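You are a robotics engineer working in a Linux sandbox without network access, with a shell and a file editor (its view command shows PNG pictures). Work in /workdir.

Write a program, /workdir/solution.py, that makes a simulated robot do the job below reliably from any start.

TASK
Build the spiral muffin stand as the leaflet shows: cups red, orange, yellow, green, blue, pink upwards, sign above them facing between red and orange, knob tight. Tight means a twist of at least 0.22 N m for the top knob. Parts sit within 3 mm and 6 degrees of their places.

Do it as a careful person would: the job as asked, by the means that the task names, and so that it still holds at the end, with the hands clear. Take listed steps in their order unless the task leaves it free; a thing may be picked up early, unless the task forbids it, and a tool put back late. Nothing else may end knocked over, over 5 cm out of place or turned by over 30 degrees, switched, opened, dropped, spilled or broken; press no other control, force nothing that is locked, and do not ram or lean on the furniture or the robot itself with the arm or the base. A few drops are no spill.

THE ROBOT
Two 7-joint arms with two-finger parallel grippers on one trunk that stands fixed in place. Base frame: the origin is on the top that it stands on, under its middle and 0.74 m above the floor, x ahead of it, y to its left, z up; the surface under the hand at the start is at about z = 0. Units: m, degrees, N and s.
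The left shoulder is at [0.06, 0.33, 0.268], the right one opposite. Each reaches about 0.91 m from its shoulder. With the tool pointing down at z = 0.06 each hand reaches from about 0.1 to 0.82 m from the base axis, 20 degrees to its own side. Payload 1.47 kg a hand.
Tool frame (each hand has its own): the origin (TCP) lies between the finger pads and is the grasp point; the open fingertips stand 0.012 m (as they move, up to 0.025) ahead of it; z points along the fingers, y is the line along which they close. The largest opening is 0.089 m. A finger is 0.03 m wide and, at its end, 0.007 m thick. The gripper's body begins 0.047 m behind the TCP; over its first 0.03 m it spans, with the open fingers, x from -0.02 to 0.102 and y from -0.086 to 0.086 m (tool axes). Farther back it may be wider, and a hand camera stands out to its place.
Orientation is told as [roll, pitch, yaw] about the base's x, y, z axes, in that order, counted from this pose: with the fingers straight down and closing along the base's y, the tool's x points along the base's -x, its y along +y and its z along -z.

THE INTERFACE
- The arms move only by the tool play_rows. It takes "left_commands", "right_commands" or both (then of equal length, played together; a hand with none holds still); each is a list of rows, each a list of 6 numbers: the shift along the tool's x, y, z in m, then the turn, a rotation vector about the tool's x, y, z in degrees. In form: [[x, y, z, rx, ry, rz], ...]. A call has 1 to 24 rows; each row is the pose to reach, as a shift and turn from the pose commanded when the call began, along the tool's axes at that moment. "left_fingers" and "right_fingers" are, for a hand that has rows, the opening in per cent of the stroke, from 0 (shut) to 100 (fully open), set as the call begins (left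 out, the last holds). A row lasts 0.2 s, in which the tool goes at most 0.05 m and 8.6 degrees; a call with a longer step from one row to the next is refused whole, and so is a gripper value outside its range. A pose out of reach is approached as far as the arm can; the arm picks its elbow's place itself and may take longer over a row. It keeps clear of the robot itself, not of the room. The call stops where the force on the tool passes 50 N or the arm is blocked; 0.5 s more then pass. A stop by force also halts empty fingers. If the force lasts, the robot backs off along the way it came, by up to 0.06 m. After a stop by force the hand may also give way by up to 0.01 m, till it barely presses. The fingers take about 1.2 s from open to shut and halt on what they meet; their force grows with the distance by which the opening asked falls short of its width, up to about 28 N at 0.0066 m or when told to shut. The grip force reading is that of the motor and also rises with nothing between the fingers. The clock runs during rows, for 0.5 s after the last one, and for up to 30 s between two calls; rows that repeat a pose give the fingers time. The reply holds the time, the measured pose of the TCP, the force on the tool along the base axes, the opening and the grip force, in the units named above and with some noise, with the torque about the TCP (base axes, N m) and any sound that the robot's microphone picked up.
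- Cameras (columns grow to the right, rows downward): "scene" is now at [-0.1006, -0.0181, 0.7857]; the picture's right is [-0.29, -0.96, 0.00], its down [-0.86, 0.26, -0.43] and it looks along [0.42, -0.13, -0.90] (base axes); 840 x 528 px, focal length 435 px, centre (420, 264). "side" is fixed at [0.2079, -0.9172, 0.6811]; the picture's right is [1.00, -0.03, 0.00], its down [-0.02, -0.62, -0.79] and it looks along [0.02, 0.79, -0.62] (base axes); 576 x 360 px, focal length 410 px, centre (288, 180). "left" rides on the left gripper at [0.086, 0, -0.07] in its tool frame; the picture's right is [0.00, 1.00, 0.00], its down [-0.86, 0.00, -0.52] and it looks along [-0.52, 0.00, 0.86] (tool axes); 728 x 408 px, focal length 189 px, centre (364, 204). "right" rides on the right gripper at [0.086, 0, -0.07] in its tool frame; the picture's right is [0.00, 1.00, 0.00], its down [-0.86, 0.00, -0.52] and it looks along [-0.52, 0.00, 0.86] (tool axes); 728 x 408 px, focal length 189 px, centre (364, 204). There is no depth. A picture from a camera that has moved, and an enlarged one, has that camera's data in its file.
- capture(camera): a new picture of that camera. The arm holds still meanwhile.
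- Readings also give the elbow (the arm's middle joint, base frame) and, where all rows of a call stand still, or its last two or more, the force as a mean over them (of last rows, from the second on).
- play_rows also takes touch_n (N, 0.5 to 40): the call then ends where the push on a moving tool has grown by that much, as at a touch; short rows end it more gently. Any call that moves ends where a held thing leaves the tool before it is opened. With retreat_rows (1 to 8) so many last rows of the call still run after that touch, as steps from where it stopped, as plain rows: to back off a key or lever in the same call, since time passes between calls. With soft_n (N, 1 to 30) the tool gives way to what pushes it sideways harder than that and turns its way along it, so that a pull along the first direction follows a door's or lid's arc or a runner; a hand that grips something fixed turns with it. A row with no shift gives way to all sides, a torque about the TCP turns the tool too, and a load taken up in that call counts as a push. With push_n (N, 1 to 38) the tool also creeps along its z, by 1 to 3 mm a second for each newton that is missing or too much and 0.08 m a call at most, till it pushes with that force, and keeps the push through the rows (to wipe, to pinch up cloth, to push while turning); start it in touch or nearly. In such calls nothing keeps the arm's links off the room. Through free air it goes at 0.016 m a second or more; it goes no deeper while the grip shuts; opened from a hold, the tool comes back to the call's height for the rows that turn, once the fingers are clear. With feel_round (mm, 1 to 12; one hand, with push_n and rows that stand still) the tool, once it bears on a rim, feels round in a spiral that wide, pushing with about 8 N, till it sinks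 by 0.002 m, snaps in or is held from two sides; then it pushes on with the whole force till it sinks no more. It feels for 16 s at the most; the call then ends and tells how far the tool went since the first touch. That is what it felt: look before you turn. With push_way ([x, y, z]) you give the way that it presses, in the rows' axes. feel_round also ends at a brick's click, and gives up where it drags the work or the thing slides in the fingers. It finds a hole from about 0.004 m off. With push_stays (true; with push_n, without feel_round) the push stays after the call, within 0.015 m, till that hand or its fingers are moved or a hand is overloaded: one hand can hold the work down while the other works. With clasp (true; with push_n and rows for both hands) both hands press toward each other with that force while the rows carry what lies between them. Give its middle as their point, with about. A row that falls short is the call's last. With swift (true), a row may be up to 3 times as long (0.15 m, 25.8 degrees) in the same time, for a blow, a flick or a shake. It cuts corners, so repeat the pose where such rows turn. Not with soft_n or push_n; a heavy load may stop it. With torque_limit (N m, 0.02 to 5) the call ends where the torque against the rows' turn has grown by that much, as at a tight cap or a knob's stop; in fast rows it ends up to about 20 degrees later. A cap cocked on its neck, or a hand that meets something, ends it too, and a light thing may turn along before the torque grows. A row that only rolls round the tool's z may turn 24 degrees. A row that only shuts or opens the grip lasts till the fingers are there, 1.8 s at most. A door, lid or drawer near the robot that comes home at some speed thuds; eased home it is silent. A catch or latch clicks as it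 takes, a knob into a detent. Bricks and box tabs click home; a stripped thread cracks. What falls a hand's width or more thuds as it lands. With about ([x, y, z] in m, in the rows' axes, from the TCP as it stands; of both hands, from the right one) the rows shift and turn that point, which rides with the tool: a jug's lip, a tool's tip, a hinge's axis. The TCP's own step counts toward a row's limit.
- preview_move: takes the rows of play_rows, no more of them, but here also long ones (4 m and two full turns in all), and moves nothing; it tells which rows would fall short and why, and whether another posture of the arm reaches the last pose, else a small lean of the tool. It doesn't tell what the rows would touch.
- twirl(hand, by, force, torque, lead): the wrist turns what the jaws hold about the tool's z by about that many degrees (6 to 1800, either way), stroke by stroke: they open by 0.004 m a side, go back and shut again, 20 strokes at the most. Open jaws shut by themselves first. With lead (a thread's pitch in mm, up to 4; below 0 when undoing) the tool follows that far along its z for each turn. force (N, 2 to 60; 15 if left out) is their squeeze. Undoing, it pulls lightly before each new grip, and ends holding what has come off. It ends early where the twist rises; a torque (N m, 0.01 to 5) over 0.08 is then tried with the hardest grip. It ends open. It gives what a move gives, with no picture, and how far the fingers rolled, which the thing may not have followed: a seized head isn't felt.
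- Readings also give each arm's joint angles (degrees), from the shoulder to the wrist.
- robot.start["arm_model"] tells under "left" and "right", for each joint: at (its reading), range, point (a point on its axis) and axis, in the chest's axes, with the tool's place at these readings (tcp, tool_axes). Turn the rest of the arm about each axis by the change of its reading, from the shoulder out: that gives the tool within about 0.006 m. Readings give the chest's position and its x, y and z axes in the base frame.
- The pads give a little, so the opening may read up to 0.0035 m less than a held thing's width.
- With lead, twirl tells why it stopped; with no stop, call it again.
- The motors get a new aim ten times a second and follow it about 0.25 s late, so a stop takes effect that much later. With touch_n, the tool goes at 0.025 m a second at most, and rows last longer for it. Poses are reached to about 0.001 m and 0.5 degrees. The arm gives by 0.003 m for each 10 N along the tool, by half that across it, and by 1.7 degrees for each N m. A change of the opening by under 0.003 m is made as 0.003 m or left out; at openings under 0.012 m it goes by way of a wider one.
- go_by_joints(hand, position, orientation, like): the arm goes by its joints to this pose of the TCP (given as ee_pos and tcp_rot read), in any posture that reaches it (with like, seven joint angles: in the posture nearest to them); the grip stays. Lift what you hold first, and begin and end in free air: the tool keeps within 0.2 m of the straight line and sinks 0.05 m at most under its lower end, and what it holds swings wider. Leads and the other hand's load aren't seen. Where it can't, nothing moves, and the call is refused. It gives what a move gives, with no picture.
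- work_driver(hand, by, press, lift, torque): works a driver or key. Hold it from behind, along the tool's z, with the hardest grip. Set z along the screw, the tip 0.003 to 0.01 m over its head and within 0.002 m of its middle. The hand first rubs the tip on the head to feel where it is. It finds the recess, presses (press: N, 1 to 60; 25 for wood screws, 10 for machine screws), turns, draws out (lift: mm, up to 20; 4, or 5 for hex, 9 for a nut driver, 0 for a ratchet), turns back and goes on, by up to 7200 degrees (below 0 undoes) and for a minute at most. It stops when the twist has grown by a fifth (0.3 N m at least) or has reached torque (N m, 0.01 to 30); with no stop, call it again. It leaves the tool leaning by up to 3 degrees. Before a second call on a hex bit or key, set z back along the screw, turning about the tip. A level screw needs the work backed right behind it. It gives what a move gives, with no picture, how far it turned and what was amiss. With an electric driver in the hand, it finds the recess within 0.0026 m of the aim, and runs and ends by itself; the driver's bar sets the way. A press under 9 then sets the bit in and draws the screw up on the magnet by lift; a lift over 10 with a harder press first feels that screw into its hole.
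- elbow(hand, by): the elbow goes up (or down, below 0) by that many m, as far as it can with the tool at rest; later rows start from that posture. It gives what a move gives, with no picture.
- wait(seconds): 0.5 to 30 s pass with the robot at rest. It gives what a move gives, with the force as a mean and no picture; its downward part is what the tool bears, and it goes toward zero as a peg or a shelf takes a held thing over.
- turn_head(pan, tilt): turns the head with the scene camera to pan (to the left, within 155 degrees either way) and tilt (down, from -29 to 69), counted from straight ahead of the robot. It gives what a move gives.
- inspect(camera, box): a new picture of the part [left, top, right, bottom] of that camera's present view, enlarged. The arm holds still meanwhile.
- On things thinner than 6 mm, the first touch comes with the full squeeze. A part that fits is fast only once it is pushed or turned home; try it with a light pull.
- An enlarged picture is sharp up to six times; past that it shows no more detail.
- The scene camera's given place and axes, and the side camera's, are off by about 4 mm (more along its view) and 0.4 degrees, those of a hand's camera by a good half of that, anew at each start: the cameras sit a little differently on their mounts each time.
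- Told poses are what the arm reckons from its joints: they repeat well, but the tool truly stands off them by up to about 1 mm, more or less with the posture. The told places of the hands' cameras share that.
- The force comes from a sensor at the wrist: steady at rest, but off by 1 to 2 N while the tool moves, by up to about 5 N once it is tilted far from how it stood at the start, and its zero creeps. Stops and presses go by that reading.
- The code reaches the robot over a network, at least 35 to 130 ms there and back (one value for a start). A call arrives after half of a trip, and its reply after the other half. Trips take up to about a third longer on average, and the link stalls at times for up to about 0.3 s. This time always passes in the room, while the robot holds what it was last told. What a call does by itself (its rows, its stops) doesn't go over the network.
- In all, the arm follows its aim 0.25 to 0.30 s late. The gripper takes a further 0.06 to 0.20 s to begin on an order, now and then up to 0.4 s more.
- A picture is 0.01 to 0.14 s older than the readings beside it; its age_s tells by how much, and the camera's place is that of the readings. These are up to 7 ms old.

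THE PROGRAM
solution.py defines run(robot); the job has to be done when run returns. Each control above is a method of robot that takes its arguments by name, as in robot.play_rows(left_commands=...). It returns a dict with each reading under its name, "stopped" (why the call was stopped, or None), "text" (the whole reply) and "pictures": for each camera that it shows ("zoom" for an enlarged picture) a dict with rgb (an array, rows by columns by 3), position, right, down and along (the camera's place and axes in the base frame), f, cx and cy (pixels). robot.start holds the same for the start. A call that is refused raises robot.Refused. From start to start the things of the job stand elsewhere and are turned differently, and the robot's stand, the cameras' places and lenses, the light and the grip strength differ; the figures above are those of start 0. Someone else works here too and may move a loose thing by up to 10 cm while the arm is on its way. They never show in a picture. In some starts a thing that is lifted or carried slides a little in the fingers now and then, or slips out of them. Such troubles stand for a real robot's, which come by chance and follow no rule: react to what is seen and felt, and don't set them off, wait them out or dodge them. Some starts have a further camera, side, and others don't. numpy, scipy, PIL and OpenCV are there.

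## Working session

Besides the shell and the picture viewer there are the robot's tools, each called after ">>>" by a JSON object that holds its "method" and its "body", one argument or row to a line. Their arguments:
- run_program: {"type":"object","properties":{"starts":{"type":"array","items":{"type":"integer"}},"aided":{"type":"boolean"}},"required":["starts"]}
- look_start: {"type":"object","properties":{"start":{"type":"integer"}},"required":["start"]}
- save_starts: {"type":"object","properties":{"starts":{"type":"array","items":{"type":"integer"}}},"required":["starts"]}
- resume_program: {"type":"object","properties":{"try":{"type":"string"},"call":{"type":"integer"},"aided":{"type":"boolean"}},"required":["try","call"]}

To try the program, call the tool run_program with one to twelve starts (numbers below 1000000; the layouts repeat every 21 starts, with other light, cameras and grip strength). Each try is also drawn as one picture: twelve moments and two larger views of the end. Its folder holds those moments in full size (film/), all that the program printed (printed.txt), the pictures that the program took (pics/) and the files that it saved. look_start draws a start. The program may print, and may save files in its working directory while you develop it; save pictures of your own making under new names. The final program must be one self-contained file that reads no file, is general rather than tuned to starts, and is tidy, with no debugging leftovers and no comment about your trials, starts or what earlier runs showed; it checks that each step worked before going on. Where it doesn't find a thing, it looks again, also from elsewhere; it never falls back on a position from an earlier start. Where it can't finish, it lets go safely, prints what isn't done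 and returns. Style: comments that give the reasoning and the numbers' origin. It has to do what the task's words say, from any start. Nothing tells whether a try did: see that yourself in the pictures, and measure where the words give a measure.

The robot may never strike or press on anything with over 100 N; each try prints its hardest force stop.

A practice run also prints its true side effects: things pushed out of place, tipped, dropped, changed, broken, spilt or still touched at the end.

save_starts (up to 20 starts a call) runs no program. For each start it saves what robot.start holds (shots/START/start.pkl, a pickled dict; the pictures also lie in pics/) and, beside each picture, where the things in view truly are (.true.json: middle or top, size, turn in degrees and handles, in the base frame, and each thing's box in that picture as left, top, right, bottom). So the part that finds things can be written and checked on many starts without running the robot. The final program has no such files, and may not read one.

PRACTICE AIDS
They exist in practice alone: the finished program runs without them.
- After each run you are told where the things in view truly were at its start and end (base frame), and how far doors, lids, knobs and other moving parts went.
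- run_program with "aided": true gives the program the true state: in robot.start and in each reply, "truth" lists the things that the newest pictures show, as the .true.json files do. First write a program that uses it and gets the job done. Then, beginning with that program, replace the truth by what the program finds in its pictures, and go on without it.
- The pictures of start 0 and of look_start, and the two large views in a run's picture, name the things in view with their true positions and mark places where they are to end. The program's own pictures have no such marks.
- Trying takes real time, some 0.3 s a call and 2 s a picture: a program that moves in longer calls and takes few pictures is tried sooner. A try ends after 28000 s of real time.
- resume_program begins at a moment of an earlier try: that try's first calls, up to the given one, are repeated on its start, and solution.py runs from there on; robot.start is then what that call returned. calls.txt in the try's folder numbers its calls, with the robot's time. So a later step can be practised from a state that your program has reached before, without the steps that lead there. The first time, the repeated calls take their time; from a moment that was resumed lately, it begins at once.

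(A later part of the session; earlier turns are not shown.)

```bash
cd /workdir; cat src/f_view.py src/f_yfind.py
```

```text
# ---------------------------------------------------------------------------------------------
# Pictures. Colours count as logarithms (lightness, red over green, yellow over blue) and against
# the table's wood, so that neither a camera's brightness nor its cast matters.
# ---------------------------------------------------------------------------------------------
MIX = np.float32([[1 / 3, 1 / 3, 1 / 3], [1, -1, 0], [0.5, 0.5, -1]])
TINTS = [  # medians of each material, some also under glare; brass counts as yellow
    ("wood", 0, 0, 0), ("cream", 0.55, -0.18, -0.29), ("grey", 0, -0.26, -0.39), ("black", -0.65, -0.27, -0.38),
    ("yellow", -0.1, 0.01, 0.55), ("yellow", -0.6, 0.17, 0.6), ("orange", -0.3, 0.36, 0.62),
    ("red", -0.2, 0.58, 0.04), ("red", 0, 0.36, -0.08), ("pink", 0.1, 0.28, -0.32),
    ("green", -0.3, -0.62, -0.15), ("green", 0, -0.47, -0.22), ("blue", 0, -0.45, -0.85)]
TINT_WEIGHTS = np.float32([0.35, 1.6, 1.0])  # shade changes lightness most, and red over green least


def sample(image, pixels):
    """The image at a two-dimensional array of pixel positions."""
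    return cv2.remap(image, pixels.astype(np.float32), None, cv2.INTER_LINEAR, borderMode=cv2.BORDER_REPLICATE)


class View:
    def __init__(self, picture, camera, mount=np.zeros(6), wood=None):
        self.camera, self.rgb = camera, picture["rgb"]
        self.smooth = cv2.GaussianBlur(self.rgb.astype(np.float32) + 10, (0, 0), 1.2)
        self.colours = cv2.transform(np.log(self.smooth), MIX)
        self.size = np.array(self.rgb.shape[1::-1])
        self.f, self.centre = picture["f"], np.array([picture["cx"], picture["cy"]]) - 0.5
        axes = np.c_[picture["right"], picture["down"], picture["along"]]
        self.told = pose_of(picture["position"], Rotation.from_matrix(axes).as_matrix())
        self.pose = self.told @ nudge(mount)
        self.blockers, self.balls = [], np.empty((0, 6))  # shapes with their poses; the robot's links
        self.tool, self.fields, self.sightings = None, {}, {}
        self.wood = self.find_wood() if wood is None else wood

    def from_tool(self):
        """A hand's view in its tool's frame, in which the fingers and their load stand still."""
        own = copy.copy(self)
        own.pose, own.balls = inverse(self.tool) @ self.pose, self.balls[:0]
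        own.blockers = [(shape, inverse(self.tool) @ pose) for shape, pose in self.blockers]
        return own

    def pixels(self, local):
        return self.centre + self.f * local[..., :2] / np.maximum(local[..., 2:], 1e-4)

    def project(self, points):
        return self.pixels(apply(inverse(self.pose), points))

    def scale(self, point):
        """Pixels to a metre at that point."""
        return self.f / max(apply(inverse(self.pose), point)[2], 0.02)

    def sees(self, points, blockers=()):
        pixels, eye = self.project(points), self.pose[:3, 3]
        seen = ((pixels > 3) & (pixels < self.size - 4)).all(1)
        for shape, pose in [*self.blockers, *blockers]:
            seen[seen] = ~shape.hides(apply(inverse(pose), points[seen]), apply(inverse(pose), eye))
        if len(self.balls):
            sight, centres = points[seen] - eye, self.balls[:, :3] - eye
            along, length = unit(sight) @ centres.T, np.linalg.norm(sight, axis=1, keepdims=True)
            crossed = (centres ** 2).sum(1) - along ** 2 < self.balls[:, 5] ** 2
            seen[seen] = ~(crossed & (along > 0) & (along < length)).any(1)
        return seen

    def edges(self, shape, pose):
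        """The shape's edge points in view (own frame), their pixels, and the edges' normals there."""
        points, tangents = shape.edges(apply(inverse(pose), self.pose[:3, 3]))
        seen = self.sees(apply(pose, points))
        points, tangents = points[seen], tangents[seen]
        pixels = self.project(apply(pose, points))
        along = unit(self.project(apply(pose, points + 1e-4 * tangents)) - pixels)
        return points, pixels, along[:, ::-1] * (-1, 1)

    def match(self, pixels, normals, reach):
        """Along each normal, within reach: the offset to the likeliest edge, and its steepness."""
        steps = np.arange(-reach - 2, reach + 3.0)
        across, aside = pixels[:, None] + steps[:, None] * normals[:, None], (normals[:, ::-1] * (2, -2))[:, None]
        profile = sum(sample(self.smooth, across + side * aside) for side in (-1, 0, 1))
        profile = profile / profile.mean(1, keepdims=True) @ MIX.T  # a logarithm would draw edges to their dark side
        slope = np.linalg.norm(profile[:, 2:] - profile[:, :-2], axis=2) / 2
        before, here, after, steps = slope[:, :-2], slope[:, 1:-1], slope[:, 2:], steps[2:-2]
        worth = np.sqrt(here * (here >= before) * (here > after)) * np.exp(-0.7 * (steps / reach) ** 2)
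        best = np.arange(len(worth)), worth.argmax(1)
        top = 0.5 * (before - after)[best] / np.minimum((before - 2 * here + after)[best], -1e-9)
        return steps[best[1]] + top.clip(-0.5, 0.5), here[best] * (worth[best] > 0)

    def field(self, shrink):
        """The picture's edges at a smaller size: for each pixel the cosine and sine of twice their
        direction, fading for slopes under 0.04 a pixel, which the wood's grain stays below."""
        if shrink not in self.fields:
            small = cv2.GaussianBlur(self.colours, (0, 0), 0.8 * shrink - 0.7)[::shrink, ::shrink]
            down, right = np.gradient(small, axis=(0, 1))
            twice = np.dstack([(right ** 2 - down ** 2).sum(2), 2 * (right * down).sum(2)])
            self.fields[shrink] = twice / ((right ** 2 + down ** 2).sum(2, keepdims=True) + 0.04 ** 2)
        return self.fields[shrink]

    def find_wood(self):
        """The colour of the table's middle, from what is brownish there."""
        grid = np.mgrid[0.1:0.5:0.01, -0.6:0.6:0.01, 0:1].reshape(3, -1).T
        colours = sample(self.colours, self.project(grid[self.sees(grid)])[None])[0]
        return np.median(colours[(np.abs(colours[:, 1:] - (0.21, 0.42)) < (0.14, 0.25)).all(1)], 0)

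    def tints(self):
        """Each pixel's material. The wood's sheen and shade are followed across the picture."""
        known = np.float32([tint[1:] for tint in TINTS])
        colours = self.colours - self.wood
        for _ in range(2):
            bare = np.exp(-(((colours * TINT_WEIGHTS)[::8, ::8] / 0.14) ** 2).sum(2, keepdims=True))
            drift = cv2.GaussianBlur(np.dstack([colours[::8, ::8] * bare, bare]), (0, 0), 5)
            colours = colours - cv2.resize(drift[..., :3] / (drift[..., 3:] + 0.03), tuple(self.size))
        nearest = (colours @ (known * TINT_WEIGHTS ** 2).T - ((known * TINT_WEIGHTS) ** 2).sum(1) / 2).argmax(2)
        return nearest.astype(np.uint8)

    def painted(self, paints, points):
        """For each point: 1 where the picture shows one of these materials."""
        table = np.float32([tint[0] in paints for tint in TINTS])
        pixels = self.project(points).round().astype(int)
        inside = ((pixels >= 0) & (pixels < self.size)).all(-1)
        columns, rows = np.moveaxis(pixels.clip(0, self.size - 1), -1, 0)
        return table[self.tints[rows, columns]] * inside

    def shows(self, part):
        """The share of the part that is in view."""
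        return self.sees(apply(part.pose, part.kind.shape.points[::5])).mean()


def search(view, shape, poses, reach, step, plane=np.eye(3)[:2]):
    """Shifts each pose within reach along the plane's two axes. Gives the one at which the
    shape's edges lie best on the picture's, after its score, which runs up to 1."""
    shrink = int(max(1, round(view.scale(poses[0][:3, 3]) * step / 1.5)))
    field = view.field(shrink)
    steps = np.linspace(-reach, reach, 2 * int(reach / step) + 1)
    shifts = np.array(list(itertools.product(steps, steps)))
    shifts = np.unique(shifts[np.hypot(*shifts.T) < reach + step] @ plane, axis=0)
    best = 0.0, poses[0]
    for pose in poses:
        points, _, normals = view.edges(shape, pose)
        if len(points) >= 20:
            keep = np.linspace(0, len(points) - 1, min(len(points), 200)).astype(int)
            (cos, sin), pixels = normals[keep].T, view.project(apply(pose, points[keep]) + shifts[:, None])
            scores = (sample(field, pixels / shrink) * np.c_[cos ** 2 - sin ** 2, 2 * cos * sin]).sum(2).mean(1)
            best = max(best, (scores.max(), shifted(pose, shifts[scores.argmax()])), key=lambda pair: pair[0])
    return best


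def refine(views, shape, pose, play, reach=0.002, mount_play=np.zeros(6)):
    """Fits a shape to the edges in the views. play tells how far its shift and turn may be off
    (0 keeps one as it is), mount_play the same for the camera's mount. Gives the pose and the
    change of the mount."""
    play, change = np.r_[play, mount_play], np.zeros(12)
    free = np.flatnonzero(play)

    def relative(view, change):
        return inverse(view.pose @ nudge(change[6:])) @ pose @ nudge(change[:6])

    for narrowing in (1, 1, 0.6, 0.35, 0.2, 0.1, 0.1):
        normal, pull = np.eye(len(free)), -change[free] / play[free]
        for view in views:
            points, pixels, normals = view.edges(shape, view.pose @ relative(view, change))
            if not len(points):
                continue
            window = max(3, int(narrowing * reach * view.scale(apply(pose, points.mean(0)))))
            offsets, slopes = view.match(pixels, normals, window)
            moved = [view.pixels(apply(relative(view, change + 0.01 * play * (np.arange(12) == i)), points)) for i in free]
            rates = 100 * ((np.array(moved) - pixels) * normals).sum(2).T
            # Faint and far-off edges count little. Neighbours along an edge err together, so
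            # each counts as good to 3 pixels only.
            weights = slopes ** 2 / (slopes ** 2 + 0.03 ** 2) / (1 + (offsets / (0.35 * window)) ** 2) / 3 ** 2
            normal += rates.T @ (weights[:, None] * rates)
            pull += rates.T @ (weights * offsets)
        change[free] += play[free] * np.linalg.solve(normal, pull)
    return pose @ nudge(change[:6]), change[6:]


def support(view, shape, pose):
    """The share of a shape's edges that the picture has too, within 0.2 mm or two pixels. A true
    fit gets 0.5 to 1; bare wood gives about 0.15."""
    points, pixels, normals = view.edges(shape, pose)
    if len(points) < 10:
        return 0.0
    window = max(3, int(0.0003 * view.scale(apply(pose, points.mean(0)))))
    offsets, slopes = view.match(pixels, normals, window)
    return np.mean((slopes > 0.015) & (np.abs(offsets) < 0.6 * window))


def fit_held(view, shape, frame, kind):
    """Fits a load in the tool's frame; frame is where it was gripped, with z upwards. Between the
    pads it can slide, and an arm's weight can swing it far round. Gives the score and the pose. A
    freer fit always scores a little higher, so it has to win by a margin."""
    play, plane = np.array([0.004, 0.001, 0.004, 1, 5, 3 * bool(kind.period)]), frame[:3, :3:2].T
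    pivots = [frame @ pose_of(axes=turn("y", angle)) for angle in (range(-32, 33, 2) if kind in (ARM, ARM_END) else (0,))]
    tries = [(frame, play * (0.12, 0.5, 0.12, 0.1, 0.06, 0.1), 0.0), (frame, play, 0.06),
             (search(view, shape, pivots, 0.012, 0.0006, plane)[1], play, 0.1)]
    poses = [(refine([view], shape, start, freedom)[0], margin) for start, freedom, margin in tries]
    return max(((support(view, shape, pose) - margin, pose) for pose, margin in poses), key=lambda fit: fit[0])


def on_table(kind, shift, angle):
    """The play of a thing that stands flat."""
    return np.array([shift, shift, 0, 0, 0, angle if kind.period else 0])


def paints_of(name):
    """The materials that a thing shows. Glare makes dark things look paler, and brass mirrors the red tin."""
    special = {"foot": ("grey", "cream", "black"), "arm": ("cream",), "sign": ("black", "grey")}
    return special.get(name, (name.split()[0],) if name.split()[0] in COLOURS else ("yellow", "orange", "red"))


RING = heading(np.arange(0, 360, 30.0))


@functools.cache
def probes_of(kind):
    """Points on a kind's top, or inside a fallen one, and points on the table 9 mm outside it."""
    tops = np.concatenate([RING * 0.7 * r + (x, y, h) for x, y, r, h in kind.bulk]) / 1000
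    if kind.fallen:
        tops = apply(kind.fallen.pose, probes_of(kind.fallen.kind)[0] * (1, 1, 0.6))
    margin = np.concatenate([RING * (r + 9) + (x, y, 0) for x, y, r, _ in kind.bulk]) / 1000
    return tops, margin[gap_to(margin[:, None], Part("", kind, np.eye(4)).solids()).min(1) > 0.007]


def likeness(view, part):
    """How well a view bears out a part on the table: its edges lie on the picture's, it has its
    colour, and bare table lies round it. True parts score 0.6 to 0.95."""
    kind, pose, (tops, margin) = part.kind, part.pose, probes_of(part.kind)
    margin = apply(pose, margin[~kind.shape.hides(margin, apply(inverse(pose), view.pose[:3, 3]))])
    bare = view.painted(["wood"], margin[view.sees(margin)])
    shares = view.painted(paints_of(part.name), apply(pose, tops)).mean(), bare.sum() / (len(bare) + 1), view.shows(part)
    score = search(view, kind.shape, [pose], 0, 0.0015)[0] * np.prod(np.minimum(1, np.divide(shares, (0.6, 0.65, 0.8))))
    if kind in (THICK, THIN, KNOB, ARM):
        # A hole, a third darker than its rim or more, tells a collar from the knob and a hub from a peg.
        middle, rim = (np.median(sample(view.colours, view.project(apply(pose, RING * r + kind.height * UP))[None])[0, :, 0])
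                       for r in (0.003, 0.0115))
        score *= 1 if (rim - middle > 0.2) == (kind is not KNOB) else 0.5
    return score


def spot(view, name, kind):
    """All on the table that might be the named thing, as (score, part). Patches of its colour
    propose places, and its edges settle them."""
    paints, cell, found = paints_of(name), 0.003, []
    radius, (tops, margin) = kind.bulk[0][2] / 1000, probes_of(kind)
    grid = np.moveaxis(np.mgrid[-0.1:0.8:cell, -0.95:0.95:cell, 0:1], 0, -1)[:, :, 0]
    patch = np.float32(ndimage.binary_fill_holes(view.painted(paints, grid + 0.7 * kind.height * UP)))
    patch = cv2.GaussianBlur(patch, (0, 0), 0.6 * radius / cell)
    around = cv2.GaussianBlur(view.painted(["wood"], grid), (0, 0), (radius + 0.015) / cell)
    seeds = grid[(patch == ndimage.maximum_filter(patch, int(radius / cell))) & (patch > 0.3) & (around > 0.25)]
    turns = np.arange(0, kind.period or 1, 6.0 if kind.period > 60 else 20.0)
    for seed in seeds[view.sees(seeds + kind.height * UP)]:
        poses = np.array([upright(*seed, yaw) for yaw in turns])
        shares = view.painted(paints, carry(poses, tops)).mean(1) * view.painted(["wood"], carry(poses, margin)).mean(1)
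        if shares.max() > 0.2:
            score, pose = search(view, kind.shape, poses[shares > shares.max() - 0.2], 0.008 + 0.3 * radius, 0.0015)
            if score > 0.25:
                part = Part(name, kind, refine([view], kind.shape, pose, on_table(kind, 0.005, 10), 0.004)[0])
                found.append((likeness(view, part), part))
    return found


def take_stock(views, names, upset=(), refuted=()):
    """Finds the named things (a name may repeat) on the table; those not seen are left out. The
    upset ones may have fallen over. All views that show a place vote on it, and the likeliest
    thing takes it; a sighting that a closer look has refuted comes later in line."""
    ranked, found, names = [], [], list(names)
    sought = [(name, KIT[name]) for name in sorted(set(names))]
    sought += [(name, fallen) for name, kind in sought if name in upset for fallen in FALLEN.get(kind, ())]
    for thing in sought:
        for view in views:
            if thing not in view.sightings:
                view.sightings[thing] = spot(view, *thing)
        sightings = [view.sightings[thing] for view in views]
        for score, part in itertools.chain(*sightings):
            votes = [max([vote for vote, other in seen if apart(other.pose, part.pose) < 0.015], default=0)
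                     for view, seen in zip(views, sightings) if view.shows(part) > 0.8]
            doubts = sum(other.kind.shape is part.kind.shape and apart(other.pose, part.pose) < 0.015 for other in refuted)
            if (score := np.mean(votes + [score])) > 0.45:
                ranked.append((score - 0.3 * doubts, part))
    for _, part in sorted(ranked, key=lambda pair: -pair[0]):
        overlaps = any(gap_to(part.solids()[:, None, :3], other.solids()).min() < 0.002 for other in found)
        if part.name in names and not overlaps:
            found.append(part)
            names.remove(part.name)
    return found


def map_clutter(views, parts):
    """The heights of what is not known by its shape: wherever no view shows bare table, something
    as tall as the leaflet may stand. A wall runs right behind the table; at its ends the arms may
    overhang it by 0.2 m."""
    grid = np.moveaxis(np.mgrid[:CELLS[0], :CELLS[1], :1], 0, -1)[:, :, 0] * CELL + CORNER + (CELL / 2, CELL / 2, 0)
    bare, seen = np.zeros((2,) + CELLS[:2], bool)
    large = [(part.kind.shape, part.pose) for part in parts if part.kind in (TIN, FOOT)]
    for view in views:
        shown = view.sees(grid.reshape(-1, 3), large).reshape(seen.shape)
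        bare |= ndimage.binary_opening(shown & (view.painted(["wood"], grid) > 0), np.ones((2, 2)))
        seen |= shown
    for part in parts:
        bare |= gap_to(grid[:, :, None], part.solids()).min(2) < 0.015
    x, y = grid[:, 0, 0], grid[0, :, 1]
    along = y[bare[(x > 0) & (x < 0.5)].sum(0) > 15]  # the table: rows and columns with 0.15 m of wood
    depth = x[bare[:, (y > along[0]) & (y < along[-1])].sum(1) > 15][-1]
    on_it = (x > 0)[:, None] & (y > along[0] + 0.03) & (y < along[-1] - 0.03)
    covered = ndimage.binary_opening(seen & ~bare & on_it, np.ones((5, 5)))
    heights = TALLEST * ndimage.binary_closing(covered, np.ones((7, 7)))  # some print looks like wood
    heights[x > depth] = heights[:, (y < along[0] - 0.2) | (y > along[-1] + 0.2)] = np.inf
    return heights
```

```bash
cd /workdir; cat src/g_rig.py src/h_eyes.py
```

```text
# ---------------------------------------------------------------------------------------------
# The robot's controls and readings, in terms of poses.
# ---------------------------------------------------------------------------------------------
EYE = (0.086, 0, -0.07)  # a hand camera's place in its tool frame, from the robot's data
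STRAY = 0.025  # the links may lie this far from where they were planned: swings leave them 30 mm


class Trouble(Exception):
    """A step did not work out; it may be tried again in another way."""


class NoWay(Trouble):
    """The robot would not make a move, or no free way was found for it. Nothing was touched."""


class Rig:
    def __init__(self, robot):
        self.robot, self.state = robot, dict(robot.start)
        chest = np.array(robot.start["chest position"])
        self.arms = {hand: Arm(robot.start["arm_model"][hand], chest) for hand in HANDS}
        pictures = robot.start["pictures"]
        self.mounts = {camera: np.zeros(6) for camera in pictures}  # errors of the told places
        self.drifts = {hand: np.zeros(3) for hand in HANDS}
        self.offsets = {hand: pictures[hand]["position"] - apply(self.tool(hand), EYE) for hand in HANDS}
        self.lenses = {camera: self.view_of(pictures[camera], camera) for camera in (*HANDS, "scene")}
        self.eyes = {hand: inverse(self.tool(hand)) @ self.lenses[hand].told for hand in HANDS}

    def call(self, control, **arguments):
        """Gives the reason why the call was stopped, or None."""
        try:
            self.state.update({"stopped": None, **getattr(self.robot, control)(**arguments)})
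        except self.robot.Refused as refusal:
            raise NoWay(f"{control} was refused: {refusal}") from None
        return self.state["stopped"]

    def tool(self, hand):
        axes = turn("xyz", self.state[hand + "_tcp_rot"]) @ TOOL_DOWN
        return pose_of(self.state[hand + "_ee_pos"] + self.drifts[hand], axes)

    def view_of(self, picture, camera, wood=None):
        """A camera is fast on its hand, yet their told places disagree: by up to 2 mm that stay as they
        are, and are taken off the camera's, and by 0.5 mm that go with the posture, and are added to the tool's."""
        if camera in HANDS:
            picture = {**picture, "position": picture["position"] - self.offsets[camera]}
            self.drifts[camera] += picture["position"] - apply(self.tool(camera), EYE)
        return View(picture, camera, self.mounts[camera], wood)

    def joints(self, hand):
        return np.array(self.state[hand + "_joint angles"])

    def width(self, hand):
        return self.state[hand + "_width"]

    def opening(self, hand):
        return round(self.width(hand), 3)

    def force(self, hand):
        return np.array(self.state[hand + "_wrist_force"])

    def rows(self, hand, target, step):
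        """A straight line of rows. They count from the commanded pose; reckoning them from the
        measured one takes out the arm's steady error."""
        change = change_of(inverse(self.tool(hand)) @ target)
        count = int(np.ceil(max(np.linalg.norm(change[:3]) / step, np.linalg.norm(change[3:]) / 6, 1e-6)))
        return np.linspace(0, change, min(count, 23) + 1)[1:].tolist()

    def glide(self, hand, target, step=0.025, **options):
        rows = self.rows(hand, target, step)
        return self.call("play_rows", **{hand + "_commands": rows + rows[-1:]}, **options)

    def reaches(self, hand, target):
        self.call("preview_move", **{hand + "_commands": self.rows(hand, target, 0.025)})
        return "fall short" not in self.state["text"]

    def jaws(self, hand, opening):
        self.call("play_rows", **{hand + "_commands": [[0.0] * 6], hand + "_fingers": min(100.0, 100 * opening / STROKE)})

    def swing(self, hand, start, goal):
        """Goes straight in joint angles, in pieces so short that the tool's way is nearly straight
        too; a piece that the robot refuses is halved. Tells whether the arm took up the postures
        that were asked."""
        tools, span = self.arms[hand].frames(np.linspace(start, goal, 3))[:, 7], np.abs(goal - start).max()
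        if np.linalg.norm(tools[1, :3, 3] - tools[::2, :3, 3].mean(0)) < 0.04 and span < 75:
            angles = Rotation.from_matrix(tools[2, :3, :3] @ TOOL_DOWN).as_euler("xyz", degrees=True)
            try:
                stop = self.call("go_by_joints", hand=hand, position=tools[2, :3, 3].tolist(),
                                 orientation=angles.tolist(), like=goal.tolist())
            except NoWay:
                trace("   REFUSED swing", hand, start.round(), goal.round())
                if span < 15:
                    return False
            else:
                trace_swing(hand, goal, self.joints(hand))
                if stop:
                    raise Trouble(f"the {hand} arm was stopped on its way: {stop}")
                return self.arms[hand].apart(self.joints(hand), goal) < STRAY
        middle = max((start + share * (goal - start) for share in (0.5, 0.42, 0.58, 0.35, 0.65)),
                     key=lambda joints: min(abs(joints[1]), BENT))
        return self.swing(hand, start, middle) and self.swing(hand, middle, goal)

    def photo(self, camera, points=None, margin=0.0):
        """A new picture; a hand's can be enlarged till it just shows these points with a margin."""
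        lens = self.lenses[camera]
        if points is None:
            self.call("capture", camera=camera)
            return self.view_of(self.state["pictures"][camera], camera, lens.wood)
        local = apply(inverse(self.tool(camera) @ self.eyes[camera]), np.atleast_2d(points))
        # Things look larger towards the edge of a wide picture; detail ends at six times.
        border = margin * lens.f * np.linalg.norm(local, axis=1, keepdims=True) / local[:, 2:] ** 2
        low, high = (lens.pixels(local) - border).min(0), (lens.pixels(local) + border).max(0)
        half = np.clip(max((high - low) / lens.size), 1 / 6, 1) * lens.size / 2
        middle = ((low + high) / 2).clip(half, lens.size - half)
        self.call("inspect", camera=camera, box=np.r_[middle - half, middle + half].round().astype(int).tolist())
        return self.view_of(self.state["pictures"]["zoom"], camera, lens.wood)


# ---------------------------------------------------------------------------------------------
# Getting about and looking: one arm moves at a time, while the other rests out of the way.
# ---------------------------------------------------------------------------------------------
class Scout:
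    def __init__(self, robot):
        self.rig = Rig(robot)
        self.room = Room(self.rig)
        self.stand = []  # the foot, its post, and what has been put on it
        self.todo = list(range(len(STEPS)))
        self.calibrated = set()  # the hands that have measured the stand where it now stands
        self.upset = set()  # the names of parts that may have fallen over
        self.refuted = []  # parts that did not lie as they were seen from afar
        self.wide_views = []
        self.watched = None  # the arms' joint angles at the last look at the stand

    def look(self, camera, points=None, margin=0.0, blockers=()):
        """A picture that knows what the robot and these parts hide."""
        view = self.rig.photo(camera, points, margin)
        balls = [self.room.trunk]
        for hand in HANDS:
            links, own = self.room.body(hand, self.rig.joints(hand))
            balls += [links] if hand == camera else [links, own]
        balls = np.concatenate(balls)
        view.balls = balls[gap_to(view.pose[:3, 3], balls) > 0.02]
        view.blockers = [(part.kind.shape, part.pose) for part in blockers]
        if camera in HANDS:
            view.tool = self.rig.tool(camera)
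            view.blockers.append((hand_shape(self.rig.opening(camera)), view.tool))
        return view

    def move_stand(self, pose):
        change = pose @ inverse(self.stand[0].pose)
        for part in self.stand:
            part.pose = change @ part.pose

    def find_stand(self, view):
        """Looks for the stand within 0.125 m of its place: it may be moved by 0.1 m, and the head's
        camera is good to about 12 mm. The stand scores 0.4 to 0.6. Any long straight edge, such as an
        arm's outline, could pass for the post, so the foot's rim has to be there too."""
        foot, unhindered, view = self.stand[0], copy.copy(view), copy.copy(view)
        unhindered.balls, unhindered.blockers, view.balls = view.balls[:0], [], view.balls + (0, 0, 0, 0, 0, 0.006)
        shape = Group(self.stand, foot.pose)
        here = search(view, shape, [foot.pose], 0.012, 0.002)[0]
        pose = search(unhindered, shape, [foot.pose], 0.125, 0.003)[1]
        there, pose = search(view, shape, [pose], 0.004, 0.002)
        rim = search(view, FOOT.shape, [pose], 0.004, 0.002)[0]
        shown = len(view.edges(shape, pose)[0]) / max(len(unhindered.edges(shape, pose)[0]), 1)
        trace_watch(view, shape, foot.pose, pose, here, there, shown, rim)
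        if there > max(0.33, here + 0.15) and rim > 0.3 and shown > 0.4 and apart(pose, foot.pose) > 0.012:
            self.move_stand(pose)
            self.calibrated.clear()
            raise Trouble("the stand has been moved")

    def watch_stand(self):
        """The stand is the one tall thing that someone may move, so the head looks for it before
        and after each swing of an arm."""
        joints = np.r_[self.rig.joints("left"), self.rig.joints("right")]
        if self.watched is None or np.abs(joints - self.watched).max() > 1:
            self.watched = joints
            self.find_stand(self.look("scene"))

    def travel(self, hand, joints, load=None):
        self.watch_stand()
        self.rest(OTHER[hand])
        self.follow_route(hand, joints, load)
        self.watch_stand()

    def follow_route(self, hand, joints, load=None):
        """Where the robot refuses a swing, or takes up another posture than was asked, the way is
        planned anew from there with a wider berth. At the goal any posture will do."""
        rig, berth, goal = self.rig, 0.01, self.rig.arms[hand].frames(joints)[0, 7]
        for _ in range(6):
            route = self.room.now().route(hand, rig.joints(hand), joints, rig.opening(hand), load, berth)
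            trace("route", hand, None if route is None else route.round().astype(int).tolist())
            if route is not None:
                if all(rig.swing(hand, *ends) for ends in zip(route, route[1:])) or alike(rig.tool(hand), goal, 0.005):
                    return
                berth += 0.005
        raise NoWay(f"the {hand} arm found no free way")

    def rest(self, hand):
        if not alike(self.rig.tool(hand), self.rig.arms[hand].frames(self.room.rests[hand])[0, 7], 0.02):
            self.follow_route(hand, self.room.rests[hand])

    def choose_rests(self, shunned=None):
        """Each arm rests folded upright, swivelled as far as it can from the middle and the stand,
        or with its shoulder as far as it can from the shunned part."""
        self.room.rests = dict(self.room.rests)
        for hand, arm in self.rig.arms.items():
            joints = np.array([(swivel, -20, 0, 55, 0, 145, 0) for swivel in np.arange(-150.0, 151, 15)])
            frames = arm.frames(joints)
            balls = arm.balls(frames)[:, arm.links > 0, :2]
            space = np.minimum(np.linalg.norm(balls - self.stand[0].pose[:2, 3], axis=2), np.abs(balls[..., 1]) + 0.1).min(1)
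            if shunned:
                space = 0.3 * space + np.linalg.norm(balls - shunned.pose[:2, 3], axis=2).min(1)
            clear = np.minimum(self.room.hand_gaps(hand, frames[:, 7], STROKE, None)[0],
                               self.room.link_gaps(hand, joints, STROKE)[0])
            sector = np.cumsum(clear < 0.03)  # it can't swivel past something that is in its way
            space += sector == sector[np.abs(joints[:, 0] - self.rig.joints(hand)[0]).argmin()]
            space += 100 * clear.clip(None, 0.03) - np.abs(joints[:, 0]) / 10000
            self.room.rests[hand] = joints[space.argmax()]

    def place_camera(self, hand, eyes, axes):
        """Brings the hand's camera to whichever of these places, each with its tool axes, is easiest."""
        tools = np.array([pose_of(eye - turned @ self.rig.eyes[hand][:3, 3], turned) for eye, turned in zip(eyes, axes)])
        costs, entries = self.room.visits(hand, tools, 0.0, self.rig.opening(hand))
        costs += np.abs(entries - self.rig.joints(hand)).sum(1) / 1000
        for best in np.argsort(costs)[:min(3, np.isfinite(costs).sum())]:
            with contextlib.suppress(NoWay):
                self.travel(hand, entries[best])
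                return True
        return False

    def first_look(self):
        """Finds the foot and all that is tall before the arms swing anywhere. The hands start above
        the post's height; they go higher still and tip their cameras towards the far side. While
        something is missing, the head and the hands turn to either side and look again."""
        rig, (pan, tilt), names = self.rig, self.rig.state["head pan, tilt"], ["foot", "red tin", "green tin"]
        for aside in (0, 25, -25):
            for hand in HANDS:
                x, y, z = rig.tool(hand)[:3, 3]
                rig.glide(hand, pose_of((min(x, 0.36), y, max(z, 0.42)), tool_axes(aside, -20)))
            if aside:
                rig.call("turn_head", pan=pan + aside, tilt=tilt)
            self.wide_views += [self.look(camera) for camera in (*HANDS, "scene")]
            found = take_stock(self.wide_views, names)
            if len(found) == len(names):
                break
        if aside:
            rig.call("turn_head", pan=pan, tilt=tilt)
        for foot in (part for part in found if part.kind is FOOT):
            self.stand = [foot, Part("post", POST, foot.pose)]
        if not self.stand:
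            raise Trouble("the foot is not to be seen")
        self.room.parts = found + self.stand[1:]
        self.room.set_clutter(map_clutter(self.wide_views, found))

    def calibrate(self, hand):
        """Looks at the post from three sides, from above and from close by. Only the right mount of
        the camera makes the views agree: the near tip tells its shift, and the far foot its turn."""
        foot, far, near = self.stand[0], [], []
        towards = np.degrees(np.arctan2(*(foot.pose[:2, 3] - self.rig.arms[hand].shoulder[:2])[::-1]))
        for side in (-100, 0, 100):
            ways = towards + side + np.array([0, -15, 15, -30, 30, -45, 45])
            for views, tilt, eye, (height, radius) in ((far, 0, (0.09, 0.39), (0.17, 0.085)), (near, 30, (0.11, 0.34), (0.22, 0.03))):
                axes = [tool_axes(way, tilt) for way in ways]
                if self.place_camera(hand, foot.pose[:3, 3] - eye[0] * heading(ways) + eye[1] * UP, axes):
                    if not far + near:  # an arm may have hidden it from the head
                        self.find_stand(self.look(hand))
                    views.append(self.look(hand, foot.pose[:3, 3] + height * UP, radius))
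        if len(far) < 2:
            raise Trouble(f"the {hand} camera can't get round the post")
        pose, stand, upper = foot.pose, Group(self.stand, foot.pose), Group(self.stand[1:], foot.pose)
        mount_play = np.array([0.002, 0.002, 0.003, 0.2, 0.2, 0.2])  # as the robot's data tell
        for views, shape, reach in ((far, FOOT.shape, 0.012), (far, stand, 0.003), (far + near, stand, 0.003), (far + near, stand, 0.0015)):
            pose, change = refine(views, shape, pose, on_table(POST, 0.01, 5), reach, mount_play)
            for view in far + near:
                view.pose = view.pose @ nudge(change)
            if shape is FOOT.shape:
                turns = [pose @ upright(0, 0, 0, angle) for angle in range(-30, 30, 3)]
                pose = max(turns, key=lambda turned: sum(search(view, upper, [turned], 0.003, 0.0007)[0] for view in far + near))
        supports = [support(view, stand, pose) for view in views]
        trace("calibrate", hand, pose, np.array(supports), change_of(inverse(far[0].told) @ far[0].pose))
        trace_fit("calibrate", views, stand, pose)
        if np.median(supports) < 0.5:
            raise Trouble("the views of the post do not agree")
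        self.rig.mounts[hand] = change_of(inverse(far[0].told) @ far[0].pose)
        self.move_stand(pose)
        self.calibrated.add(hand)

    def survey(self, names):
        """Finds the named parts from half a metre up: over both halves of the table, and from
        further places for as long as one is missing."""
        tins = [part for part in self.room.parts if part.kind is TIN]
        middle = np.mean([tin.pose[1, 3] for tin in tins]) if len(tins) == 2 else 0.0
        places = [(0.27, 0.22), (0.27, -0.22), (0.1, -0.45), (0.1, 0.45), (0.1, 0.15), (0.1, -0.15),
                  (0.45, -0.2), (0.45, 0.2), (0.3, 0.5), (0.3, -0.5)]
        axes = [tool_axes(yaw, -15) for yaw in (0, 20, -20, 160, 180, 200)]
        views, found, mapping = [], [], len(self.stand) == 2
        for count in range(len(places)):
            # A missing part is likeliest to be near where it was last seen.
            lost = [part.pose[:2, 3] - (0, middle) for part in self.room.parts if part.name in names and part not in self.stand
                    and all(other.name != part.name or apart(other.pose, part.pose) > 0.02 for other in found)]
            if lost and count >= 2:
                places.sort(key=lambda place: np.linalg.norm(np.subtract(lost, place), axis=1).min())
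            x, y = places.pop(0)
            eye = np.array([x, middle + y, 0.52])
            hand = HANDS[int((y if count < 2 else eye[1]) < 0)]
            if hand not in self.calibrated:
                self.calibrate(hand)
            if self.place_camera(hand, [eye] * len(axes), axes):
                views.append(self.look(hand, eye * (1, 1, 0), 0.29, self.stand[1:]))
                if mapping and count < 2:
                    self.wide_views.append(self.look(hand))
            if count:
                found = take_stock(views, names, self.upset, self.refuted)
                if len(found) == len(names):
                    break
        else:
            self.upset |= {name for name in names if names.count(name) > sum(part.name == name for part in found)}
            found = take_stock(views, names, self.upset, self.refuted)
        self.room.parts = tins + self.stand + found
        trace_stock(found, names, views)
        if mapping:
            self.room.set_clutter(map_clutter(self.wide_views, self.room.parts))
```

```bash
cd /workdir; cat src/i_plan.py
```

```text
# ---------------------------------------------------------------------------------------------
# Planning: which hand takes which part with which grip.
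# ---------------------------------------------------------------------------------------------
LIFT = 0.055  # the straight way over a part on the table: enough to clear the others
HOVER = POST_TIP + 0.06  # a part's underside comes to the stand at this height
SLANT = 38  # what goes far down the post is held at this tilt, so that the post passes the gripper's body


def leaflet():
    """The steps: each part's name and its pose on the foot, with x along the lowest arm."""
    arms = [upright(0, 0, FOOT_TOP + THICK.height + i * ARM.height, 60 * i) for i in range(6)]
    top = arms[-1][2, 3] + ARM.height
    return [("thick collar", upright(0, 0, FOOT_TOP, 0)), *(("arm", pose) for pose in arms),
            *((colour + " cup", pose @ upright(PEG_OUT, 0, PEG_SEAT, 0)) for colour, pose in zip(COLOURS, arms)),
            ("sign", upright(0, 0, top, 30)), ("thin collar", upright(0, 0, top + SIGN.height, 0)),
            ("knob", upright(0, 0, top + SIGN.height + THIN.height, 0))]


STEPS = leaflet()
TURNS = {name: index for index, (name, _) in enumerate(STEPS)}  # the last step that needs each name
ONWARD, PLAIN, STEEP = range(3)  # a grip suits the part's next place, or the table only, or is a last resort


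def upright_grips(kind):
    """An arm's bar must not point at the camera, and the sign is held across its face."""
    azimuths = {ARM: range(-150, 151, 10), ARM_END: (0, 180), SIGN: (90, 270)}.get(kind, range(0, 360, 15))
    tilts = {THICK: ((SLANT,), (0, 20, -20), (-40, -55)), ARM: ((SLANT,), (0, 20), (-20, -40, -55)),
             ARM_END: ((), (0, 10, -10), (30, -30)), CUP: ((0, 20, -20, 30, SLANT), (-SLANT,), (-55,)),
             SIGN: ((0, 15, -15, 30), (-30,), (SLANT, -45, -55)), THIN: ((0,), (15, -15, 30, -30), (SLANT, -55)),
             KNOB: ((0,), (20, -20, SLANT), (-40, -55))}[kind]
    return [((azimuth, tilt, use), grasp_of(kind, azimuth, tilt))
            for use in (ONWARD, PLAIN, STEEP) for tilt in tilts[use] for azimuth in azimuths]


def fallen_grips(kind):
    """The fingers close along the line that it is rolled about; a round one may be rolled any way."""
    grips = []
    for tilt, azimuth in itertools.product(np.linspace(*TILTS, 11), range(0, 360, 180 if kind.period else 15)):
        own = azimuth if kind.period else 180 * (tilt < 0)
        if (grasp := fallen_grasp_of(kind, own, tilt)) is not None:
            grips.append(((azimuth, tilt, ONWARD), upright(0, 0, 0, azimuth - own) @ grasp))
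    return grips


@functools.cache
def grips_of(kind):
    """The ways to hold a kind: rows of azimuth, tilt and use; the tool's poses; and the part's
    outline in the tool's frame."""
    grips, grasps = map(np.array, zip(*(fallen_grips if kind.fallen else upright_grips)(kind)))
    return grips, grasps, np.array([apply(inverse(grasp), kind.shape.points[::8]) for grasp in grasps])


def opening_for(kind):
    return round(kind.width + 0.016, 3)


def stands_on_table(pose):
    return pose[2, 3] < FOOT_TOP / 2 or lean_of(pose) > 45


@dataclass
class Plan:
    cost: float
    hand: str
    part: Part
    kind: Kind  # tells how it is held
    spin: float  # turns the part's frame, by one of its symmetries, to suit the grasp
    grasp: np.ndarray
    fetch_joints: np.ndarray
    place_joints: np.ndarray
    target: np.ndarray
    rests: dict


@dataclass
class Access:
    """For each hand and grip: the cost of coming down to a part at this pose, and the joint angles to begin with."""
    kind: Kind
    pose: np.ndarray
    rests: dict
    costs: np.ndarray
    joints: np.ndarray

    def __bool__(self):
        return bool(np.isfinite(self.costs).any())


def pair(part, fetching, placing, extra=0.0):
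    """The easiest plan that joins these two accesses with one grip, or None."""
    kind, (grips, grasps, _) = fetching.kind, grips_of(fetching.kind)
    spins = grips[:, None, 0] - grips[:, 0]
    same = (grips[:, None, 1] == grips[:, 1]) & (spins % (kind.period or 1) == 0)
    costs = fetching.costs[:, :, None] + placing.costs[:, None] + np.where(same, np.abs(grips[:, 1]) / 100 + (grips[:, 2] == STEEP), np.inf)
    costs += np.abs(fetching.joints[:, :, None] - placing.joints[:, None]).sum(3) / 1000 + extra
    side, i, j = best = np.unravel_index(costs.argmin(), costs.shape)
    if np.isinf(costs[best]):
        return None
    return Plan(costs[best], HANDS[side], part, kind, spins[i, j], grasps[j],
                fetching.joints[side, i], placing.joints[side, j], placing.pose, fetching.rests)


def cheapest(plans):
    return min(filter(None, plans), key=lambda plan: plan.cost, default=None)


class Planner(Scout):
    @property
    def step(self):
        return min(self.todo, default=len(STEPS))

    @property
    def loose(self):
        return [part for part in self.room.parts if part.kind is not TIN and part not in self.stand]

    @contextlib.contextmanager
    def foreseen(self, count, gone=(), yaw=0):
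        """Within this the room is as it will be after that many steps, without the parts that are gone."""
        real, frame = (self.room.parts, self.stand), self.stand[0].pose @ upright(0, 0, 0, yaw)
        coming = [Part(name, KIT[name], frame @ place) for step, (name, place) in enumerate(STEPS[:count]) if step in self.todo]
        self.room.parts, self.stand = [part for part in real[0] if part not in gone] + coming, real[1] + coming
        try:
            yield frame
        finally:
            self.room.parts, self.stand = real

    def bearers(self, pose):
        """What of the stand a part at that pose touches, or slides along."""
        if stands_on_table(pose):
            return []
        if apart(pose, self.stand[0].pose) < PEG_OUT / 2:
            return [self.stand[1], [part for part in self.stand if part.kind not in (CUP, POST)][-1]]
        arms = [part for part in self.stand if part.kind is ARM]
        return [min(arms, key=lambda arm: abs(arm.pose[2, 3] + PEG_SEAT - pose[2, 3]))]

    def access(self, kind, pose, spared=(), use=ONWARD):
        grips, grasps, loads = grips_of(kind)
        x, y, z = (pose @ grasps)[:, 2, :3].T  # how far the tool's axes point upwards
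        tilts = np.degrees(np.arctan2(-x, -z)).round()
        tried = (grips[:, 2] <= use) & (np.abs(y) < 0.1) & (tilts >= TILTS[0]) & (tilts <= TILTS[1])
        rise = LIFT if stands_on_table(pose) else HOVER - pose[2, 3]
        access = Access(kind, pose, self.room.rests, np.full((2, len(grips)), np.inf), np.zeros((2, len(grips), 7)))
        for side, hand in enumerate(HANDS):
            access.costs[side, tried], access.joints[side, tried] = self.room.visits(
                hand, pose @ grasps[tried], rise, opening_for(kind), loads[tried], [*spared, *self.bearers(pose)])
        return access

    def fetchings(self, part, use=PLAIN):
        """All accesses to a loose part."""
        kinds = (ARM, ARM_END) if part.kind is ARM else (part.kind,)
        return list(filter(None, (self.access(kind, part.pose, [part], use) for kind in kinds)))

    def placings(self, kind, step, spared=()):
        """The accesses to where a part goes next: its place on the stand, or room to be set upright."""
        places = self.free_places(kind)[:60] @ kind.tipped if kind.fallen else [self.stand[0].pose @ STEPS[step][1]]
        return list(itertools.islice(filter(None, (self.access(kind, place, spared) for place in places)), 12))

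    def direct(self, parts, step):
        """The easiest way to take one of these like parts to its next place in one grip, or None."""
        placings = self.placings(parts[0].kind, step, parts[:len(parts) == 1])
        fetchings = [(part, self.access(part.kind, part.pose, [part])) for part in parts if placings]
        return cheapest(pair(*fetching, placing) for fetching in fetchings for placing in placings)

    def somehow(self, planning, parts, step):
        """Plans with the arms at their usual rests, and failing that with them turned away from a part."""
        for shunned in (None, *parts) if parts else ():
            self.choose_rests(shunned)
            plan = planning([shunned] if shunned else parts, step)
            if plan:
                return plan
        return None

    def cramped(self, parts, count, limit, gone=()):
        """Those of the parts that would cost more than the limit to take after that many steps."""
        self.choose_rests()
        found = []
        for part in (part for part in parts if apart(part.pose, self.stand[0].pose) < 0.3):
            with self.foreseen(count, [*gone, *(other for other in self.loose if TURNS[other.name] < TURNS[part.name])]):
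                if not any(fetching.costs.min() < limit for fetching in self.fetchings(part)):
                    found.append(part)
        return found

    def free_places(self, kind):
        """Poses on the table with room all round, the roomiest first, and those in front before those aside."""
        places = np.array([upright(x, y, 0, yaw) for x in np.arange(0.16, 0.58, 0.04) for y in np.arange(-0.52, 0.53, 0.04)
                           for yaw in range(0, 360, 60 if kind.period > 60 or kind.fallen else 360)])
        solids, middle = Part("", kind, np.eye(4)).solids(), self.stand[0].pose[:2, 3]
        around = np.r_[self.room.solids(), self.room.trunk, [(*middle, 0, PEG_OUT + 0.06, 0, 0)]] + (0, 0, 0, 0.03, 0.3, 0)
        centres = carry(places, solids[:, :3])
        gaps = np.minimum(least_gap(centres, solids[:, 3], around), self.room.clutter_gap(centres, solids[:, 3] + 0.03))
        order = np.argsort(0.1 * np.hypot(places[:, 0, 3] - 0.33, places[:, 1, 3]) - gaps)
        return places[order[gaps[order] > -0.015]]

    def detour(self, parts, step):
        """A plan that takes one of the parts to a place on the table from which it can go on at
        that step, or None."""
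        kind, plans = parts[0].kind, []
        fetchings = [(part, fetching) for part in parts for fetching in self.fetchings(part, STEEP)]
        with self.foreseen(step, parts):
            placings = self.placings(kind, step)
        for count, place in enumerate(self.free_places(kind)[:150] if placings and fetchings else ()):
            with self.foreseen(step):
                again = self.access(kind, place)
            if onward := cheapest(pair(parts[0], again, placing) for placing in placings):
                plans += [pair(part, fetching, self.access(fetching.kind, place, use=STEEP), onward.cost)
                          for part, fetching in fetchings]
            if any(plans) and count >= 10:
                break
        return cheapest(plans)

    def spiral_costs(self, yaw=0):
        """What it will cost to put on each cup that is still to come, and the sign."""
        costs = []
        for step, (name, place) in enumerate(STEPS):
            if step in self.todo and KIT[name] in (CUP, SIGN):
                with self.foreseen(step, self.loose, yaw) as frame:
                    costs.append(min(self.access(KIT[name], frame @ place).costs.min(), 100))
        trace("spiral", yaw, np.round(costs, 1).tolist())
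        return np.array(costs)

    def choose_spiral(self):
        """The lowest arm may point along any of the post's six flats. Takes the one that leaves the
        hands most room, and turns the foot's frame to it."""
        yaw = min(range(0, 360, 60), key=lambda yaw: (self.spiral_costs(yaw) ** 2).sum())
        self.move_stand(self.stand[0].pose @ upright(0, 0, 0, yaw))

    def roomier_place(self):
        """If a peg is too close to a column or anything else that is tall: a free pose for the foot,
        within 45 mm and 25 degrees of its own, that gives the pegs 10 mm more at least. Else None."""
        if TURNS["sign"] not in self.todo or self.spiral_costs().max() < 2.5:
            return None
        ways = [(0, 0, 0), *(reach * way for reach in (0.015, 0.03, 0.045) for way in RING)]
        poses = self.stand[0].pose @ np.array([upright(*way, yaw) for way in ways for yaw in (0, 12, -12, 25, -25)])
        columns = [(*arm.shoulder[:2], 0.15, 0.047, 0.16, 0) for arm in self.rig.arms.values()]
        around = np.r_[self.room.solids(self.stand), self.room.trunk, columns]
        rims, pegs = carry(poses, np.array([0.01 * UP])), carry(poses, PEG_OUT * RING[::2] + 0.1 * UP)
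        free = gap_to(rims, around).min(1) - FOOT.bulk[0][2] / 1000
        tall = around[around[:, 2] + around[:, 4] > 0.05]
        space = np.minimum(gap_to(pegs[:, :, None], tall).min((1, 2)), self.room.clutter_gap(pegs, 0.0))
        best = np.argmax(np.where(free > min(free[0] - 0.001, 0.01), space.clip(None, 0.09) + 0.3 * free.clip(None, 0.03), -1))
        trace("roomier", space[0], space[best], free[0], free[best], poses[best])
        return poses[best] if space[best] > space[0] + 0.01 else None

    def best_move(self):
        """The plan for the next part. What has fallen over is set upright first. Of the arms, those
        go first that the growing stand would shut in; any other part that it would shut in is moved
        out beforehand."""
        step, name = self.step, STEPS[self.step][0]
        for part in (part for part in self.loose if part.kind.fallen):
            if plan := self.somehow(self.direct, [part], step) or self.somehow(self.detour, [part], step):
                return plan
        standing = [part for part in self.loose if not part.kind.fallen]
        parts = [part for part in standing if part.name == name]
        if all(part.name != name for part in self.loose):
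            raise Trouble(f"the {name} is not to be seen")
        urgent = self.cramped(parts, TURNS[name], 2) if len(parts) > 1 else []
        plan = self.somehow(self.direct, urgent, step) or self.somehow(self.direct, parts, step)
        if plan:
            for part in self.cramped([part for part in standing if part is not plan.part], step + 1, 4, [plan.part]):
                detour = self.somehow(self.detour, [part], step + 1 if part.kind is ARM else TURNS[part.name])
                if detour:
                    return detour
        plan = plan or self.somehow(self.detour, urgent, step) or self.somehow(self.detour, parts, step)
        if not plan:
            for poses in self.room.barred.values():
                poses.clear()  # what failed once is better than nothing
            raise Trouble(f"no hand can take the {name} to its place")
        return plan

    def next_move(self):
        """The best move for which the arm also finds a way with the part in its hand."""
        for _ in range(6):
            plan = self.best_move()
            room, load = copy.copy(self.room), apply(inverse(plan.grasp), plan.kind.shape.points[::8])
            room.parts, room.rests = [part for part in room.parts if part is not plan.part], plan.rests
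            if room.route(plan.hand, plan.fetch_joints, plan.place_joints, opening_for(plan.kind), load) is not None:
                return plan
            self.room.barred[plan.hand].append(plan.part.pose @ upright(0, 0, 0, plan.spin) @ plan.grasp)
        raise Trouble(f"no way was found for the {plan.part.name}")
```

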